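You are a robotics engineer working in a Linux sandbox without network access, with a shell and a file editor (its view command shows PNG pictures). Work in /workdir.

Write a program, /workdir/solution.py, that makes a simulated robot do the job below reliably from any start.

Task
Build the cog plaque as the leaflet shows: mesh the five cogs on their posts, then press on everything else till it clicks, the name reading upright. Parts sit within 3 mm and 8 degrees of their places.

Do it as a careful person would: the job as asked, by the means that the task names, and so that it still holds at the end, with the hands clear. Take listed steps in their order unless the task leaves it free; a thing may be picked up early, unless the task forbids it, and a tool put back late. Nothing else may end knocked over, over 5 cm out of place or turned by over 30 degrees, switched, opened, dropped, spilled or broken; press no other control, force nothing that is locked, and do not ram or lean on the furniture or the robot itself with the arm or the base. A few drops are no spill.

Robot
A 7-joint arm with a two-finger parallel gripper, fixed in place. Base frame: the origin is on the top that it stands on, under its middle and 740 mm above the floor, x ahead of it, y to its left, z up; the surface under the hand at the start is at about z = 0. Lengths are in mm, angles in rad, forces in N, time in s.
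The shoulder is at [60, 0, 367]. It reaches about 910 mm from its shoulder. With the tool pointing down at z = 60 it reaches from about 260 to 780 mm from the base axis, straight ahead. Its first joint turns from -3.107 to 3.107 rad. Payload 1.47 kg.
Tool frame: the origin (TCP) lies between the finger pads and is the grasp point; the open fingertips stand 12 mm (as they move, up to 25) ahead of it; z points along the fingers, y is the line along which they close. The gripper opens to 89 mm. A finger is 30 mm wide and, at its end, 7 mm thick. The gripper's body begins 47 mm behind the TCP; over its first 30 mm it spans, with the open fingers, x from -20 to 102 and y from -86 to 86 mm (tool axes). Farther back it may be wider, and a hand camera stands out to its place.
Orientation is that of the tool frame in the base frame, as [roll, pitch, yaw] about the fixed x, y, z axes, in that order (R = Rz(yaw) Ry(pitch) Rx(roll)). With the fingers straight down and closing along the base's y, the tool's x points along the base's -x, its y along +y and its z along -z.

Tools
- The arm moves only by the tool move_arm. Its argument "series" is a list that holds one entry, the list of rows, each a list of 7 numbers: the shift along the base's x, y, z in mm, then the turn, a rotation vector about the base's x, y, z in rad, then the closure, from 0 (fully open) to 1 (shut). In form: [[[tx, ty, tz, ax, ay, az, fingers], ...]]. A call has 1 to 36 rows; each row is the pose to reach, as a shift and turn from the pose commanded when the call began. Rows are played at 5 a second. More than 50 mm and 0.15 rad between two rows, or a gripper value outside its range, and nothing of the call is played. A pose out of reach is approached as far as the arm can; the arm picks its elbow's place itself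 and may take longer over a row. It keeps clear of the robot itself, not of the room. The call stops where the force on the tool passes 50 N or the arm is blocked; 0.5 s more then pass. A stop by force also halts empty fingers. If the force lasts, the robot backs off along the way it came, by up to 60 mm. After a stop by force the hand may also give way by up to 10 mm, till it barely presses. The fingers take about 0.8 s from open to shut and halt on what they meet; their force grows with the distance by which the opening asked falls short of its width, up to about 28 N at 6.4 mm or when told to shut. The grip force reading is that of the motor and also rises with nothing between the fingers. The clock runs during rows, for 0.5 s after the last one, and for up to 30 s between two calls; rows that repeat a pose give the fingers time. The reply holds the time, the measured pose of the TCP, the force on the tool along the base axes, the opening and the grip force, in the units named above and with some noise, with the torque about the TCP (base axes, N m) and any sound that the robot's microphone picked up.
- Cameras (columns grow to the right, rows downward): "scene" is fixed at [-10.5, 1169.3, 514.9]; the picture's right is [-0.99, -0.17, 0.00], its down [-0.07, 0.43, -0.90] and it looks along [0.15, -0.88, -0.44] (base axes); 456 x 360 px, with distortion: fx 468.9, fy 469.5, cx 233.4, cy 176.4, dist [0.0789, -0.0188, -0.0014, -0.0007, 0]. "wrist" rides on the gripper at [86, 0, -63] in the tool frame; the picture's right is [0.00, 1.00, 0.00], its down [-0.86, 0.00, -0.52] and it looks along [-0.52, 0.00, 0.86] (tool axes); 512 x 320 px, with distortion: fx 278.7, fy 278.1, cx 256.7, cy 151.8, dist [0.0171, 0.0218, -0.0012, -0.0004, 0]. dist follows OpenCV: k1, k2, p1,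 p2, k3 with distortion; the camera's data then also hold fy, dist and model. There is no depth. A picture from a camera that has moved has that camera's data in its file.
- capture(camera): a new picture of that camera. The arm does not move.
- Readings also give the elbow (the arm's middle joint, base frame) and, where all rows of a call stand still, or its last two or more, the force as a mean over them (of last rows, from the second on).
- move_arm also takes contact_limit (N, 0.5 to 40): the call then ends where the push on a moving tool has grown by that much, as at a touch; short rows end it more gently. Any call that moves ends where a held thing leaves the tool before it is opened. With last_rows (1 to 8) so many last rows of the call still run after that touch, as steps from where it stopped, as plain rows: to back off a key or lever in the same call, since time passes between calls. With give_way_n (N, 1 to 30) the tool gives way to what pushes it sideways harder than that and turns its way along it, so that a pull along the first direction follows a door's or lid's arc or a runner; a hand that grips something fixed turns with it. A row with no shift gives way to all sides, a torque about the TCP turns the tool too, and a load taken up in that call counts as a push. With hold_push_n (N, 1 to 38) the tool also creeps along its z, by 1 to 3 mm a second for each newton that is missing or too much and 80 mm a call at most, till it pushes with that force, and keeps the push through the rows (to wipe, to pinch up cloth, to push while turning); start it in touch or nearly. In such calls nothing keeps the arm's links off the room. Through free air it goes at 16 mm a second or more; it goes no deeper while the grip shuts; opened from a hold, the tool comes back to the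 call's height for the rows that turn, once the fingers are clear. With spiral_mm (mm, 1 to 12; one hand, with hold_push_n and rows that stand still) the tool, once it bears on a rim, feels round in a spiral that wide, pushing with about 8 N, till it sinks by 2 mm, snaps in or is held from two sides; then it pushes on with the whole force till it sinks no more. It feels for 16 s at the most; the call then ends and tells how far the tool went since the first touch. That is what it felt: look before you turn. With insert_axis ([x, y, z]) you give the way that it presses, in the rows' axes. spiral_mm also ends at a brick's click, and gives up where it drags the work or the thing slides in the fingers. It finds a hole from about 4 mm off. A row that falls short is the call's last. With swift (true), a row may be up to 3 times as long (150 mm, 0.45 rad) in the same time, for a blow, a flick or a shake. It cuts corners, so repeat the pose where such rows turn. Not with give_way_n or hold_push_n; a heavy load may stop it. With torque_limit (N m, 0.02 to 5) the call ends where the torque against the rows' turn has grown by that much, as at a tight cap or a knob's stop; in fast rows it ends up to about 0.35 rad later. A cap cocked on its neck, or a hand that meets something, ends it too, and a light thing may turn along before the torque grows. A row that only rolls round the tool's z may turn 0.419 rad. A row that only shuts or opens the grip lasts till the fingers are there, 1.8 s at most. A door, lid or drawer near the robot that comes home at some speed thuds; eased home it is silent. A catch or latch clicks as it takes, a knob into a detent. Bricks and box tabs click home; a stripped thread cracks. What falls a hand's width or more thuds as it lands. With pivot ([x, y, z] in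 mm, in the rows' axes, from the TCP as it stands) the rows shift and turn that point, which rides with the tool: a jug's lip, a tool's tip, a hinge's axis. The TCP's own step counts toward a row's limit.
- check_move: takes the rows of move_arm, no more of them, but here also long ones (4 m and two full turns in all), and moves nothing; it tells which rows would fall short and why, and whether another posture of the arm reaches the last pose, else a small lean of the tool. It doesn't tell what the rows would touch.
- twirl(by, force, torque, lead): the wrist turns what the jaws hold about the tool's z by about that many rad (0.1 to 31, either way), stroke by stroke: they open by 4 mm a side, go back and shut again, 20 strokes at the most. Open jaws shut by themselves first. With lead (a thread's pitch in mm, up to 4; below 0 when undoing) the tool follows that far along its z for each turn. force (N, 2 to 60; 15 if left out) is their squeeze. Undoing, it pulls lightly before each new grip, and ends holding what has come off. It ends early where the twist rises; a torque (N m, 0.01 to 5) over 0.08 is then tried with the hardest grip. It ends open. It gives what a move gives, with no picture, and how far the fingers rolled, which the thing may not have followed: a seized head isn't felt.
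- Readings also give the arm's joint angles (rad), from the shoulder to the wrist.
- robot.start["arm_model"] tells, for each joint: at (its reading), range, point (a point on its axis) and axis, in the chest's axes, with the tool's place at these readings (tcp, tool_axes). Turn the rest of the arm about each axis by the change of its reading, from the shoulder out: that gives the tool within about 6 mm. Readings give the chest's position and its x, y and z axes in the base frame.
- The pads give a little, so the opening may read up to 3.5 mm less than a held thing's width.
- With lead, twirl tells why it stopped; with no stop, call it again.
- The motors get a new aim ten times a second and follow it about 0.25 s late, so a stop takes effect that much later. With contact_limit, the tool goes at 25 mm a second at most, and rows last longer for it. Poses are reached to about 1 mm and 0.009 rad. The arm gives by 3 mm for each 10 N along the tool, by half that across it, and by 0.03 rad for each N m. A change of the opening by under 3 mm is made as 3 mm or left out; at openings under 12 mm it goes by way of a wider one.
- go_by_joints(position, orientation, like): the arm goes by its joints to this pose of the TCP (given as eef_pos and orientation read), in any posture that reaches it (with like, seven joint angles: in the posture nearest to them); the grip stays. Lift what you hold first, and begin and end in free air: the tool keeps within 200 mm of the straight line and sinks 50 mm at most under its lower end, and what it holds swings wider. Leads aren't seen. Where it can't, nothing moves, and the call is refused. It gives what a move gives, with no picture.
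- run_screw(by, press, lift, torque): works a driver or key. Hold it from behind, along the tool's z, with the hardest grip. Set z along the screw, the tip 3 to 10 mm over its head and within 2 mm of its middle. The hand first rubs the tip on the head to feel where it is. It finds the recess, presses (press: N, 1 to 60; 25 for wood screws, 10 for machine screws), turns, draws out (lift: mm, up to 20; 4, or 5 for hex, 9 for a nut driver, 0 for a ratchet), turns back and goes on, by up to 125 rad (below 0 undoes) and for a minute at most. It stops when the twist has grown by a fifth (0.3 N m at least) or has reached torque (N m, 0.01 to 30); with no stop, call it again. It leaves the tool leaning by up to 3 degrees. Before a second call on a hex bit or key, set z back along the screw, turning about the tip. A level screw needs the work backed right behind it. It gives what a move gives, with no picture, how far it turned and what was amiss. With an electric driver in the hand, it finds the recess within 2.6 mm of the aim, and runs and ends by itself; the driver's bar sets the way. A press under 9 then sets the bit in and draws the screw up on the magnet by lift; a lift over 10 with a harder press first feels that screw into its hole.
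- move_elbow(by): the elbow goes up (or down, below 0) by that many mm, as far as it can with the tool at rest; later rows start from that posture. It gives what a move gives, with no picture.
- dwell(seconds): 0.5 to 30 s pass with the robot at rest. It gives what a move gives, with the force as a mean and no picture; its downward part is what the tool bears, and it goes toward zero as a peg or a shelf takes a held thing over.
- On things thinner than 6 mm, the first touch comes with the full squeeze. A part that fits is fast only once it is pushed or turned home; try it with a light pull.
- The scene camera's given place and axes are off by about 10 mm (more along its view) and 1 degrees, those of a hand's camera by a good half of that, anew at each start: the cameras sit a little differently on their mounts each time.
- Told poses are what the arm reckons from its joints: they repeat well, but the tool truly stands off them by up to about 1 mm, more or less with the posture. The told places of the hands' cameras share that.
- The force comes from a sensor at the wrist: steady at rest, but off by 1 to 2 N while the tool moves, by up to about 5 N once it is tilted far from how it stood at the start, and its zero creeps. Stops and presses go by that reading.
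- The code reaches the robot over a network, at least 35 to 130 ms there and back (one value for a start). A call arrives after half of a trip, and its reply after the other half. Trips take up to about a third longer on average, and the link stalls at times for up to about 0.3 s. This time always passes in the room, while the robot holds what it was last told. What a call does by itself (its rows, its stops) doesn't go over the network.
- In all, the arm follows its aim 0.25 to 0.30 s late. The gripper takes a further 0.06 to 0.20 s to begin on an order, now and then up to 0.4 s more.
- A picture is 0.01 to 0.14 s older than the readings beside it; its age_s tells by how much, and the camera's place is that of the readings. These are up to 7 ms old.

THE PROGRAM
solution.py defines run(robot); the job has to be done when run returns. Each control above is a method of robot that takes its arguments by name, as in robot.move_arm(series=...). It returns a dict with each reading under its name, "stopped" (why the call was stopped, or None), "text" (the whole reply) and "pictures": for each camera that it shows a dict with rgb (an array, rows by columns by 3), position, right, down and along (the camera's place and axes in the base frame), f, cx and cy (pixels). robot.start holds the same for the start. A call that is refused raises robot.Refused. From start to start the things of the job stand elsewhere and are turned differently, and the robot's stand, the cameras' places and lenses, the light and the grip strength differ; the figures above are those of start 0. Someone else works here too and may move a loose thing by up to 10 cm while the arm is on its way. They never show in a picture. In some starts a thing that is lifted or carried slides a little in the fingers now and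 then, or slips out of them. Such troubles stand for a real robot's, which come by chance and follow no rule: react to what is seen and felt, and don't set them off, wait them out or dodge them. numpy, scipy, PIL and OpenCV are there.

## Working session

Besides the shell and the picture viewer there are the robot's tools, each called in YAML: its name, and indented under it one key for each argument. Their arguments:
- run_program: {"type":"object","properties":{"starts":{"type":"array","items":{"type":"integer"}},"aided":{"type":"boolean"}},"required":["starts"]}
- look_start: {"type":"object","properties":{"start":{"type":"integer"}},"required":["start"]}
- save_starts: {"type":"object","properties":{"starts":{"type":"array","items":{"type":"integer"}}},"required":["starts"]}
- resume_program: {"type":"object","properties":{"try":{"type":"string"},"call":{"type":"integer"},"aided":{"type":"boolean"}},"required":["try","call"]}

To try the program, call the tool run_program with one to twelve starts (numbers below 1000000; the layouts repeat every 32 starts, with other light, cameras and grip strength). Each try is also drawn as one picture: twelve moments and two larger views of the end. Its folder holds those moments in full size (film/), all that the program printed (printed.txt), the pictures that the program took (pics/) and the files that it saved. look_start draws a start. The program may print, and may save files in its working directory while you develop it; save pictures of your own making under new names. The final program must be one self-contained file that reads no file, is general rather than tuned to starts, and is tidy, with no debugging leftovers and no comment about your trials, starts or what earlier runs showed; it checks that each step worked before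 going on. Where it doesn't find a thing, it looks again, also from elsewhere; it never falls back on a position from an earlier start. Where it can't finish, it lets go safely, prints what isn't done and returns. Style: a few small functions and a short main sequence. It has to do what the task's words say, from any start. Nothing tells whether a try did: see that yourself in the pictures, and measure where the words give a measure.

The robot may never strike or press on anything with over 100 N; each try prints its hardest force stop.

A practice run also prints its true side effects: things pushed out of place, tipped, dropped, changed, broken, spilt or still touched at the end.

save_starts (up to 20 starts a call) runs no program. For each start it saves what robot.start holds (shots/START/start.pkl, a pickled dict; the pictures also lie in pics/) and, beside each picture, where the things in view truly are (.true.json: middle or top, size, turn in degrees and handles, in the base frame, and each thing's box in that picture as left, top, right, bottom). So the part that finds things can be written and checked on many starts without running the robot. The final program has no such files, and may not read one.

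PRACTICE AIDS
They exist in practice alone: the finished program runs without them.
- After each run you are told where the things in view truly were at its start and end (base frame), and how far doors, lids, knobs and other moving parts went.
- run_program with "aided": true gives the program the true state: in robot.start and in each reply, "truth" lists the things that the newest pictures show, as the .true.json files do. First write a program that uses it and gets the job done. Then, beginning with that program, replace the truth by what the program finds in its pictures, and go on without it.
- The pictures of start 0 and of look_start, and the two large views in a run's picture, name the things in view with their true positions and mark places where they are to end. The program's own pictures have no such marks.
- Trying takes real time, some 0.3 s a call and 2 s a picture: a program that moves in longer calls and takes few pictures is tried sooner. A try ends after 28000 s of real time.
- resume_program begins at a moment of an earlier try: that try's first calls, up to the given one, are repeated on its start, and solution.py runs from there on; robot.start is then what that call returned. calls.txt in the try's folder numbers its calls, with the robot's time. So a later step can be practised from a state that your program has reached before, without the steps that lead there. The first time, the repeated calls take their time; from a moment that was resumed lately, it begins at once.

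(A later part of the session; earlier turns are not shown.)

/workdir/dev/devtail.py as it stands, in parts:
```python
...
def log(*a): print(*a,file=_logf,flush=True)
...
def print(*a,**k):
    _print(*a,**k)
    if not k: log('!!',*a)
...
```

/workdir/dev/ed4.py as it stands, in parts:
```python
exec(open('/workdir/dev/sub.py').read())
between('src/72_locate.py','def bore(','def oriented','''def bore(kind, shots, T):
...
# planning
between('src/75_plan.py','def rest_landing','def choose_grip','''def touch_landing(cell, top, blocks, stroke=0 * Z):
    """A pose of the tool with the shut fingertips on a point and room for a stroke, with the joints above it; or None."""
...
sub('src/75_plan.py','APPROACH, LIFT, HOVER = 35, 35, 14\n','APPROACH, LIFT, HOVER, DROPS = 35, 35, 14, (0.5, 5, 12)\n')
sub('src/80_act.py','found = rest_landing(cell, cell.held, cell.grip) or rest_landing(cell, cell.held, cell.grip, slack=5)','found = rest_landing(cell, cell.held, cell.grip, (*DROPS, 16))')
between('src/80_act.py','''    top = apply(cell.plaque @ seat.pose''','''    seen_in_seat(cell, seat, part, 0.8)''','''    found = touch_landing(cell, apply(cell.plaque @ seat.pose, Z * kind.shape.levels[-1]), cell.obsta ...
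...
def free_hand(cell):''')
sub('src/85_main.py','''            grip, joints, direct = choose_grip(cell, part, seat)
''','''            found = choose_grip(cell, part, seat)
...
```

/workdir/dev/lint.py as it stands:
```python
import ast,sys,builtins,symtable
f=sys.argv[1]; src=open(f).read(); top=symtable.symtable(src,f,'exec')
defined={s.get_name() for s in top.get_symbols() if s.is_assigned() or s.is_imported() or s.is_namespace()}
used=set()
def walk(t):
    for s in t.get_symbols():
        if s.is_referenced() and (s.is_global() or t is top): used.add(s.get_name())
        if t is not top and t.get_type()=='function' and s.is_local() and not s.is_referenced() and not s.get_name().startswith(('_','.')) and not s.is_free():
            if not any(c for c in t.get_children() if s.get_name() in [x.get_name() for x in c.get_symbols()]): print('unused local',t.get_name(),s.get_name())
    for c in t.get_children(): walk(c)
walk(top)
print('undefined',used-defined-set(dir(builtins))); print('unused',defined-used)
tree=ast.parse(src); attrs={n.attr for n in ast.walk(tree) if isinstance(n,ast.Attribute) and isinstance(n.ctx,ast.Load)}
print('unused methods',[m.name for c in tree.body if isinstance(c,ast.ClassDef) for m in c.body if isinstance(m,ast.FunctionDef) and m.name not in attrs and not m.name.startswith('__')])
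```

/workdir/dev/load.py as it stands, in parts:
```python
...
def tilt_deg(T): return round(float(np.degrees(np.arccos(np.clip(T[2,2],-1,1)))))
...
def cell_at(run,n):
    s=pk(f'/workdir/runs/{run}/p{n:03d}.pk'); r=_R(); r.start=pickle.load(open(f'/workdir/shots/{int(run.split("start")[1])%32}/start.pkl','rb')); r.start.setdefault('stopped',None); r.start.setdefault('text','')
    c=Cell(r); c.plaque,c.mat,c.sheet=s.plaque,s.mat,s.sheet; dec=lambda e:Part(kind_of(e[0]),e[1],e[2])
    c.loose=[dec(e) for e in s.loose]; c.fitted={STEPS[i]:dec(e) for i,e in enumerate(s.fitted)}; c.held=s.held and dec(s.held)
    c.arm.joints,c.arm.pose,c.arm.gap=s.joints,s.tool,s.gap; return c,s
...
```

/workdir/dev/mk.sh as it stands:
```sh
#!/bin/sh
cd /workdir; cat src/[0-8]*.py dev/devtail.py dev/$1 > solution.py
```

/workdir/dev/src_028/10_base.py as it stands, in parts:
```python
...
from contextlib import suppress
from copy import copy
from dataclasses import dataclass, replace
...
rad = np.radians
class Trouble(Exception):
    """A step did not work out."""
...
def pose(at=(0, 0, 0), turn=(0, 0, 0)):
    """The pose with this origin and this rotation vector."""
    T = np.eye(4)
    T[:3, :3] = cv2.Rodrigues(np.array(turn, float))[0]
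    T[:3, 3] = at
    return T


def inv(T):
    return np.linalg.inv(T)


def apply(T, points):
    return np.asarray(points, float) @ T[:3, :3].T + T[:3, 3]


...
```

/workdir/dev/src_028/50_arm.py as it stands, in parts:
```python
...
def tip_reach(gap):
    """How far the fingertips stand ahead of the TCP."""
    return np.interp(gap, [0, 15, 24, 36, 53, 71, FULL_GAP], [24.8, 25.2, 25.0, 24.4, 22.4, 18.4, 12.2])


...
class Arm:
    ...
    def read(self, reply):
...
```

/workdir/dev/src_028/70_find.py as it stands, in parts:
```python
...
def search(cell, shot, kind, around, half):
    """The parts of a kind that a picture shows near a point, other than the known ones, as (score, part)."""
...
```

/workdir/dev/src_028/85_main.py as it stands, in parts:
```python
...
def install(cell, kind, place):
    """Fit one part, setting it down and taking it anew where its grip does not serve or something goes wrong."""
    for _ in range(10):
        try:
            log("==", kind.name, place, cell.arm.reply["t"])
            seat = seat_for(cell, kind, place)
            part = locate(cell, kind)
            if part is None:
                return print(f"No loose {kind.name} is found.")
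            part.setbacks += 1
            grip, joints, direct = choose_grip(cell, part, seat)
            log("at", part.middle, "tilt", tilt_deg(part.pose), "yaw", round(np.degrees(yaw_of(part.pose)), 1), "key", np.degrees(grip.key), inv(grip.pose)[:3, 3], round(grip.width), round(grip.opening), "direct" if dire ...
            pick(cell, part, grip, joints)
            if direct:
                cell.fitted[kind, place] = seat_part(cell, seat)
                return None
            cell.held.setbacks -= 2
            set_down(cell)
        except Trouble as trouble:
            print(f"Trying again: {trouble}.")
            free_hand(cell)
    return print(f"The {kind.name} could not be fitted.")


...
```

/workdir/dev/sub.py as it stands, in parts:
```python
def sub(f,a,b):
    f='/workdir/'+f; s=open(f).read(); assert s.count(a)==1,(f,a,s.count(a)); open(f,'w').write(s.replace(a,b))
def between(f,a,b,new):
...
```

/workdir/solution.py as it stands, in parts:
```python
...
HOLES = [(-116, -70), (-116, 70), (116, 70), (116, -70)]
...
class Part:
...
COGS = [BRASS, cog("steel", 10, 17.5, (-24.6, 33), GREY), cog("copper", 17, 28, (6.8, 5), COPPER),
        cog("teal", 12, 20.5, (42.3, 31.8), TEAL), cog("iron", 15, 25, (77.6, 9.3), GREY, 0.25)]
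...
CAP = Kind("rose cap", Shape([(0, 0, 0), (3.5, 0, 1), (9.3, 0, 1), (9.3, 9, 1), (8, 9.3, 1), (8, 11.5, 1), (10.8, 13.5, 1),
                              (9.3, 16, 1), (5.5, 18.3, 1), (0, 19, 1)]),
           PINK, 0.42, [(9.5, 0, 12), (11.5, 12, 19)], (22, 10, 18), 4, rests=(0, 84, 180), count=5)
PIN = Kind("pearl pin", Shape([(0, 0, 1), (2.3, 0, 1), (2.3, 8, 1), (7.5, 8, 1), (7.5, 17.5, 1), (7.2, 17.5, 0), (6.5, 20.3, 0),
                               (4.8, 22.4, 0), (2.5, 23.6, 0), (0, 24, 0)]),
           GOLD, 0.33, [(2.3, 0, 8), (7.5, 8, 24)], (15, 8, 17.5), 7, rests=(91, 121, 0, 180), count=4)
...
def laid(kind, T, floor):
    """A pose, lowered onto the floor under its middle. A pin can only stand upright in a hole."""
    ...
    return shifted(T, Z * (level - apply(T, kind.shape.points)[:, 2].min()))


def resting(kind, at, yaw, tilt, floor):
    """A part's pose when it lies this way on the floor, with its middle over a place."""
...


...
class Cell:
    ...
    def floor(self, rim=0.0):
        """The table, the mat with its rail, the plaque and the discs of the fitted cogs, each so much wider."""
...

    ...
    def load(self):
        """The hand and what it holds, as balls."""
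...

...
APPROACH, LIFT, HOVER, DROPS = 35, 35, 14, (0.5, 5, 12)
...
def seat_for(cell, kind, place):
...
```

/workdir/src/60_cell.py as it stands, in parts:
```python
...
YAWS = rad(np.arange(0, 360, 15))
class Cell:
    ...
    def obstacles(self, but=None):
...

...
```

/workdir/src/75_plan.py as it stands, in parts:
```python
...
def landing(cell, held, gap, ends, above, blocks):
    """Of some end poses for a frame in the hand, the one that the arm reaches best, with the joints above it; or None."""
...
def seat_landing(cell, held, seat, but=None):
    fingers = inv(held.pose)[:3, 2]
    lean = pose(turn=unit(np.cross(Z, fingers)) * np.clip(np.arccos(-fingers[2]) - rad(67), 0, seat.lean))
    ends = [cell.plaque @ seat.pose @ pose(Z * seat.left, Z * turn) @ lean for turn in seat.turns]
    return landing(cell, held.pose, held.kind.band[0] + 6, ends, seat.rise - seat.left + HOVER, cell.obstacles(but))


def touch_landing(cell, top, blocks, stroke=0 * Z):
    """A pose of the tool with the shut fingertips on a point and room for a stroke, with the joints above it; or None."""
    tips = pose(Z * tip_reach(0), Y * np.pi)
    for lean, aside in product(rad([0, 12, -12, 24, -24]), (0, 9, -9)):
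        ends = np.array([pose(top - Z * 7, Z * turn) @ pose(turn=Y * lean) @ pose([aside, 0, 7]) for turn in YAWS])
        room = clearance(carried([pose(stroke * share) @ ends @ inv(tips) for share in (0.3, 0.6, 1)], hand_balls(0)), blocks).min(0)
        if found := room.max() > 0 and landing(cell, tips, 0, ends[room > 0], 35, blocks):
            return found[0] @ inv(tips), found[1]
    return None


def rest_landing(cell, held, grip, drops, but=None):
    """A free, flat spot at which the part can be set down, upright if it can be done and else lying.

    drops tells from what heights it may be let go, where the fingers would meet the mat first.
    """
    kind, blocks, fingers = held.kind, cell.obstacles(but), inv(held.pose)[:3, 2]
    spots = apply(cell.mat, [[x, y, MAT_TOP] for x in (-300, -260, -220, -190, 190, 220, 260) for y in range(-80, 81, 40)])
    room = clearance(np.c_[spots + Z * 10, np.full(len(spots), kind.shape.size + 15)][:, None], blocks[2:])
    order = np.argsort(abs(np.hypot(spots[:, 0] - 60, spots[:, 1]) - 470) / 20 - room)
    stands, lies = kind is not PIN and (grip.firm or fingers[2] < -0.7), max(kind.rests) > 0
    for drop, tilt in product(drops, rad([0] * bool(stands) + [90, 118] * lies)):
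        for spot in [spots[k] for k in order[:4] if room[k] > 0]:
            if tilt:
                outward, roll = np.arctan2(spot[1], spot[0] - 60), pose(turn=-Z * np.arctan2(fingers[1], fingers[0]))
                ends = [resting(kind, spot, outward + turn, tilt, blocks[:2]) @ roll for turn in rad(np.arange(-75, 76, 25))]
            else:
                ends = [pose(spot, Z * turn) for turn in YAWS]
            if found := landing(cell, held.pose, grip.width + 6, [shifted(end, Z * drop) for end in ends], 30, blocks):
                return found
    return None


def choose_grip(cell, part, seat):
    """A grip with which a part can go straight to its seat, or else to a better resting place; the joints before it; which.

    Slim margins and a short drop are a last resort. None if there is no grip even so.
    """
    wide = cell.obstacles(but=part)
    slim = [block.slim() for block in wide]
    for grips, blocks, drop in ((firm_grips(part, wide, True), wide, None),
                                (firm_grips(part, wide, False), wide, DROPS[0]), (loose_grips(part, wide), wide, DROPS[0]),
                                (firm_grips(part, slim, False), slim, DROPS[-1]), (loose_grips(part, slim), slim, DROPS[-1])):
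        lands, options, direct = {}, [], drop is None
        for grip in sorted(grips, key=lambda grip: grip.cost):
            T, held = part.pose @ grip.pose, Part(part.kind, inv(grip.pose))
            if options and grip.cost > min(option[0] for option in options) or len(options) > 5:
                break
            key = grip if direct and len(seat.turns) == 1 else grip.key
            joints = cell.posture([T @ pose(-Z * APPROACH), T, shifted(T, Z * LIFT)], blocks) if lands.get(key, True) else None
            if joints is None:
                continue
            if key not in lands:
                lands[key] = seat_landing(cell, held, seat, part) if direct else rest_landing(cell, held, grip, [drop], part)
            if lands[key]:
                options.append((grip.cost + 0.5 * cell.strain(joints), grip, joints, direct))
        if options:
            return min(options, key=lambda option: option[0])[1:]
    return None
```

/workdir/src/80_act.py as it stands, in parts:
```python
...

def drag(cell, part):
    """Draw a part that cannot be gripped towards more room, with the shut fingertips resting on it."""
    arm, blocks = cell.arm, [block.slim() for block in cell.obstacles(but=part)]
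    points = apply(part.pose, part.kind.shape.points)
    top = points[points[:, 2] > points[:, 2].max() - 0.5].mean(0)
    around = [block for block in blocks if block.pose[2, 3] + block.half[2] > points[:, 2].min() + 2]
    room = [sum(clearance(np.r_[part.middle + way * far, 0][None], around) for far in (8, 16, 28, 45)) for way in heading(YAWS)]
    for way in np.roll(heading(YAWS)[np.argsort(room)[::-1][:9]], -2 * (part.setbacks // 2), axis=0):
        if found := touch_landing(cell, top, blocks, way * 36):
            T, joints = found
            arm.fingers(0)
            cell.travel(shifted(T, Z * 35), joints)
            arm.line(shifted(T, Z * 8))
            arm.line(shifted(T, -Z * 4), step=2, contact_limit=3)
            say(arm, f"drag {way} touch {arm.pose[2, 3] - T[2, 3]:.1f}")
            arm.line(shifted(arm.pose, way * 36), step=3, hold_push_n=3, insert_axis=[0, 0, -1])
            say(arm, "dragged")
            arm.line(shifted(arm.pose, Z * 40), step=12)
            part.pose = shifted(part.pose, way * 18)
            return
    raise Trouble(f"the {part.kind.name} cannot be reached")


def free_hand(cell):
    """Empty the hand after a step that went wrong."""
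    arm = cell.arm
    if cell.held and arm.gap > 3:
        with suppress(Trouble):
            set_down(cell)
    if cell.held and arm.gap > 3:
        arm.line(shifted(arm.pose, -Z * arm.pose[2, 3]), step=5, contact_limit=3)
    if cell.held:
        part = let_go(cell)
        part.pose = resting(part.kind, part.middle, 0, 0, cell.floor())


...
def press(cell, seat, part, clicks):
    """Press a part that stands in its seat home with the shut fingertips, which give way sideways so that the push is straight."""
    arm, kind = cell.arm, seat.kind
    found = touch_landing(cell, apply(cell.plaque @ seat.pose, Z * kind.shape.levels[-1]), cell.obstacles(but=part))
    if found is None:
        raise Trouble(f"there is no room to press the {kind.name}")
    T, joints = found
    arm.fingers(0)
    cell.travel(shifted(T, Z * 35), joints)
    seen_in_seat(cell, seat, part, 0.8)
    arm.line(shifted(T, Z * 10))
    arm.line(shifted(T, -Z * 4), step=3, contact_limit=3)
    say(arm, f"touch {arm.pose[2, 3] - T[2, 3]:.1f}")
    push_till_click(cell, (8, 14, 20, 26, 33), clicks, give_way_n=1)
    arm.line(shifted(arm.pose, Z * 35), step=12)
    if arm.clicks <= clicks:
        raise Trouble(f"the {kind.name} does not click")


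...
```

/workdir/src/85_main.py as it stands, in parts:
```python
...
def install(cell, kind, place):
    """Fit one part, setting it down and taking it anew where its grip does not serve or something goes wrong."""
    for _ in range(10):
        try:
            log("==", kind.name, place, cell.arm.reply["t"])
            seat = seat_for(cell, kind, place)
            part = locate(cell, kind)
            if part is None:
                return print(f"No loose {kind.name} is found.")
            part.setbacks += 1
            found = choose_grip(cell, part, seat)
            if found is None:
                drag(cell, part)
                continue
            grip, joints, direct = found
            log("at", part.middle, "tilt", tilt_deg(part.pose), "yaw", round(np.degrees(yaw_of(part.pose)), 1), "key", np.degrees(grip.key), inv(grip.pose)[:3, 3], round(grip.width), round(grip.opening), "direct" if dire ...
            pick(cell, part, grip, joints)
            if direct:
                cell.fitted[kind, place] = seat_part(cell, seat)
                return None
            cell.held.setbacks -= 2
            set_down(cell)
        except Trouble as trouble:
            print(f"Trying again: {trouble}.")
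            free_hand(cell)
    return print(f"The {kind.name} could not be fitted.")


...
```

```bash
cd /workdir; cut -c1-220 runs/030_start88/log.txt
```

```text
== rose cap (77.6, 9.3) 741.2
examine 1 [np.float64(0.96), np.float64(0.44)] tilt 4
bore [(-0.0, 0.7), (0.48, 0.65)]
bedded [(0.52, 170), (0.58, 180)]
at [674.2 257.1  15.6] tilt 180 yaw 4.9 key [ 180. -195.] [-0. -0.  6.] 22 34 stage err [0.2 0.1 0.6] tilt 180/171
last look 3 0.58 [ 0.4 -1.5 -0.1] err [ 0.7 -1.5  0.5] tilt 180/171
short 0.2 shut t 789.9 [675.1 256.   31.3] F [-0.7 -0.2  1.1] gap 23.7 28.1 
!! Trying again: there is no place to set the rose cap down.
== rose cap (77.6, 9.3) 797.6
examine 4 [np.float64(0.97), np.float64(0.45)] tilt 5
bore [(-0.0, 0.7), (0.48, 0.64)]
bedded [(0.51, 170), (0.55, 180)]
at [674.8 257.3  15.6] tilt 180 yaw 0.4 key [ 180. -195.] [-0. -0.  6.] 22 34 stage err [-0.2  0.3  0.6] tilt 180/171
last look 6 0.59 [ 0.6 -1.7 -0.1] err [ 0.4 -1.4  0.5] tilt 180/171
short 0.1 shut t 847.7 [675.7 256.4  31.2] F [-0.1  0.1  0.6] gap 23.2 27.7 
in hand 7 [37] [-1.3  0.1  0.6] [ 0.4  4.1 -1. ] err [ 0.9 -0.1  1.3] tilt 114/112
set down -5.0 t 860.2 [562.3 292.3  32.6] F [-0.5 -0.1  0.7] gap 23.2 28.0 ["stopped in row 11: the force on the tool changed by as much as was asked; the commanded pose now lies on the row's line, as far along as the to
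== rose cap (77.6, 9.3) 862.9
examine 8 [np.float64(0.65), np.float64(0.71)] tilt 79
bore [(-0.0, 0.67), (-0.0, 0.41)]
bedded [(0.54, 78), (0.61, 84)]
at [568.2 294.8  16.4] tilt 84 yaw -19.9 key [  84.  -205.6] [-22.9   0.   16.5] 22 34 direct err [-0.8 -1.2 -0.6] tilt 84/79
last look 10 0.48 [1.  0.4 0. ] err [ 0.3 -1.5 -0.6] tilt 84/79
short 0.1 shut t 885.5 [582.3 296.1  32. ] F [-0.4 -0.2 -0.1] gap 22.8 27.9 
?? t 894.8 [387.9 121.6 138.7] gap 0.0 the held thing left the tool; the commanded pose is now the measured one ['heard: thud']
!! Trying again: the move was stopped: the held thing left the tool; the commanded pose is now the measured one.
== rose cap (77.6, 9.3) 897.9
examine 11 [np.float64(0.59), np.float64(0.41)] tilt 90
bore [(-0.0, 0.5), (-0.0, 0.33)]
bedded [(0.37, 90), (0.44, 84)]
at [415.9 106.3  30.3] tilt 84 yaw 166.6 key [  84.  -204.1] [-22.9  -0.   21. ] 22 34 direct err [-0.1 -0.7 -0.7] tilt 84/86
last look 13 0.53 [ 0.1 -0.2 -0.1] err [-0.1 -0.9 -0.8] tilt 84/86
short 0.0 shut t 924.7 [401.8 108.2  49.5] F [-0.5 -0.2  0.1] gap 21.6 27.9 
in hand 14 [43] [-0.3  0.4  0.1] [-0.   0.8  0.2] err [-0.   0.4  0.8] tilt 1/2
marks [1.2 1.7 1.1 1.  1.7 1.1 1.5 1.5 1.5 1.2 1.1 1.2]
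engage beside 1.1 above -0.2 [ 0.5  0.9 -7.2 -0.2 -1.7  2. ] t 942.7 [446.3  23.2  66.7] F [0.3 2.2 3.9] gap 21.6 28.1 ['the tool went since the first touch: [-0.2, -0.7, -1.5]', 'heard: snap', 'stopped in row 3: it sank
examine 15 [np.float64(0.55), np.float64(0.58)] tilt 88
bedded [(0.43, 88), (0.54, 91), (0.28, 59), (0.29, 54), (0.3, 121), (0.53, 89)]
[ 292.9 -213.7   13.7]
drag [-0.7 -0.7  0. ] touch -0.6 t 970.5 [ 293.4 -212.8   45.2] F [-0.5  0.   0.2] gap 0.0 21.6 ["stopped in row 6: the force on the tool changed by as much as was asked; the commanded pose now lies on the row's line, as
dragged t 973.6 [ 267.7 -238.3   39.1] F [-0.4 -0.2 -0.2] gap 0.0 21.5 
examine 17 [np.float64(0.5), np.float64(0.59)] tilt 90
bedded [(0.41, 90), (0.54, 91), (0.31, 59), (0.31, 121), (0.51, 89)]
[ 287.2 -213.3   13.7] 91
examine 19 [np.float64(0.6), np.float64(0.37)] tilt 2
bedded [(0.35, 2), (0.45, 0)]
[391.6 -57.6  11.2]
drag [ 1.  -0.3  0. ] touch -0.7 t 1001.6 [391.6 -57.6  40.3] F [-0.7 -0.3  0.6] gap 0.0 21.6 ["stopped in row 6: the force on the tool changed by as much as was asked; the commanded pose now lies on the row's line, as f
dragged t 1004.9 [426.9 -66.5  39.8] F [-0.2 -0.1  1. ] gap 0.0 22.0 
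examine 21 [np.float64(0.55), np.float64(0.46)] tilt 5
bedded [(0.37, 5), (0.47, 0)]
[391.1 -57.8  11.1]
final 23 1019.1 clicks 1
```

```bash
cd /workdir; python3 - <<'E'
exec(open('dev/sub.py').read())
between('src/80_act.py',"def drag(","def free_hand(","")
sub('src/85_main.py','''            found = choose_grip(cell, part, seat)
            if found is None:
                drag(cell, part)
                continue
            grip, joints, direct = found
''','''            grip, joints, direct = choose_grip(cell, part, seat)
''')
sub('src/75_plan.py',"Slim margins and a short drop are a last resort. None if there is no grip even so.","Slim margins and a short drop are a last resort.")
sub('src/75_plan.py',"""            return min(options, key=lambda option: option[0])[1:]
    return None""","""            return min(options, key=lambda option: option[0])[1:]
    raise Trouble(f"the {part.kind.name} cannot be gripped")""")
between('src/75_plan.py',"def touch_landing(","def rest_landing(",'''def touch_landing(cell, top, blocks):
    """A pose of the tool with the shut fingertips on a point, with the joints above it."""
    tips = pose(Z * tip_reach(0), Y * np.pi)
    for lean, aside in product(rad([0, 12, -12, 24, -24]), (0, 9, -9)):
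        ends = [pose(top - Z * 7, Z * turn) @ pose(turn=Y * lean) @ pose([aside, 0, 7]) for turn in YAWS]
        if found := landing(cell, tips, 0, ends, 35, blocks):
            return found[0] @ inv(tips), found[1]
    raise Trouble("there is no room to press")


''')
sub('src/80_act.py','''    found = touch_landing(cell, apply(cell.plaque @ seat.pose, Z * kind.shape.levels[-1]), cell.obstacles(but=part))
    if found is None:
        raise Trouble(f"there is no room to press the {kind.name}")
    T, joints = found
''','''    T, joints = touch_landing(cell, apply(cell.plaque @ seat.pose, Z * kind.shape.levels[-1]), cell.obstacles(but=part))
''')
sub('src/75_plan.py',"inv(held.pose)[:3, 2]\n    spots","inv(held.pose)[:3, :3] @ [-0.15, 0, 1]\n    spots")
E
python3 - <<'E'
import glob,re
for f in sorted(glob.glob('/workdir/runs/0[12]*/log.txt')):
    L=open(f).read().split('\n'); cur=None
    for i,l in enumerate(L):
        if l.startswith('=='): cur=' '.join(l.split()[1:3])
        if l.startswith('!!') and ('left the tool' in l or 'slipped' in l):
            z=[x for x in L[max(0,i-3):i] if x.startswith('??')]
            nxt=[x for x in L[i+1:i+12] if x.startswith('at ')]
            m=nxt and re.search(r'tilt (\d+)/(\d+)',nxt[0]); m2=nxt and re.search(r'tilt (\d+)',nxt[0])
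            print(f.split('/')[3],cur,'| z',re.search(r'\[(.*?)\]',z[-1]).group(1).split()[-1] if z else '?','|',m.group(0) if m else m2 and m2.group(0))
E
```

```text
025_start33 pearl pin | z 64.1 | tilt 91/91
025_start36 iron cog | z 73.4 | tilt 0/0
025_start36 pearl pin | z 126.5 | tilt 91/91
025_start40 brass cog | z 75. | tilt 0/0
025_start40 copper cog | z 77. | tilt 12/11
028_start39 crank knob | z 67.8 | tilt 76/102
028_start55 copper cog | z 117.6 | tilt 0/0
028_start55 pearl pin | z 146.7 | tilt 91/91
028_start56 rose cap | z 128. | tilt 0/0
028_start56 rose cap | z 115. | tilt 84/84
029_start58 iron cog | z 74. | tilt 0/0
029_start61 pearl pin | z 164.4 | []
029_start63 pearl pin | z ? | tilt 91/91
029_start88 rose cap | z 104.8 | tilt 0/0
029_start88 rose cap | z ? | tilt 91/91
029_start88 pearl pin | z 160.7 | tilt 91/91
029_start88 rose cap | z ? | tilt 0/171
029_start88 rose cap | z ? | tilt 4/171
```

```bash
cd /workdir; sed -i 's/^from copy import copy$/from copy import copy/' src/10_base.py; sh dev/mk.sh none.py; python3 dev/lint.py solution.py | head; cat > dev/h9.py <<'E'
exec(open('/workdir/dev/load.py').read())
def tilt_tool(T): return round(np.degrees(np.arccos(-T[2,2])))
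def tryit(run,n,kind,place,fix=None):
    c,s=cell_at(run,n); part=[p for p in c.loose if p.kind is kind][-1]; t0=time.process_time()
    if fix: part.pose=fix(part.pose,c)
    c.fitted.pop((kind,place),None)
    g,j,d=choose_grip(c,part,seat_for(c,kind,place))
    T=part.pose@g.pose; held=Part(kind,inv(g.pose)); end,_=rest_landing(c,held,g,DROPS,part)
    print(run,n,part.middle,tilt_deg(part.pose),'firm',g.firm,'direct',d,np.degrees(g.key),round(g.width,1),round(g.cost,1),'lean',tilt_tool(T),'end tilt',tilt_deg(end),'drop',round(end[2,3]-laid(kind,end,c.floor())[2,3],1),'lean',tilt_tool(end@g.pose),'roll',(end@g.pose)[2,1].round(2),f'{time.process_time()-t0:.1f}s')
if __name__=='__main__':
    tryit('029_start88',89,CAP,COGS[4].post)
    tryit('029_start88',136,PIN,HOLES[2])
    tryit('029_start88',138,PIN,HOLES[2])
    tryit('029_start88',76,CAP,COGS[4].post,lambda P,c:resting(CAP,P[:3,3],1,rad(123),c.floor()))
    tryit('029_start61',109,PIN,HOLES[3])
E
timeout 500 python3 dev/h9.py
```

```text
unused local refind_plaque yaws
unused local calibrate reach
unused local __init__ r0
unused local __init__ paint
unused local __init__ r1
unused local finger_hulls T
unused local finger_hulls pieces
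unused local finger_hulls side
unused local balls ahead
unused local balls across
029_start88 89 [674.2  256.13  15.5 ] 180 firm True direct False [-179.99 -195.01] 22 -4.6 lean 0 end tilt 118 drop 12.0 lean 62 roll 0.0 48.2s
029_start88 136 [582.62 -26.09   8.82] 176 firm True direct False [-176.24 -139.47] 15 -3.4 lean 7 end tilt 118 drop 0.5 lean 66 roll 0.0 5.8s
029_start88 138 [ 535.6 -167.1    7.7] 91 firm False direct False [ 45.   0. -11.] 21.3 1.7 lean 11 end tilt 90 drop 0.5 lean 10 roll 0.17 15.6s
029_start88 76 [679.85 257.16  17.47] 123 firm True direct False [ 138.   -227.13] 22 -4.8 lean 15 end tilt 90 drop 0.5 lean 48 roll 0.0 1.0s
029_start61 109 [275.06 180.78  29.55] 157 firm True direct False [187.05 -84.08] 15 -0.2 lean 24 end tilt 118 drop 0.5 lean 69 roll 0.0 15.0s
```

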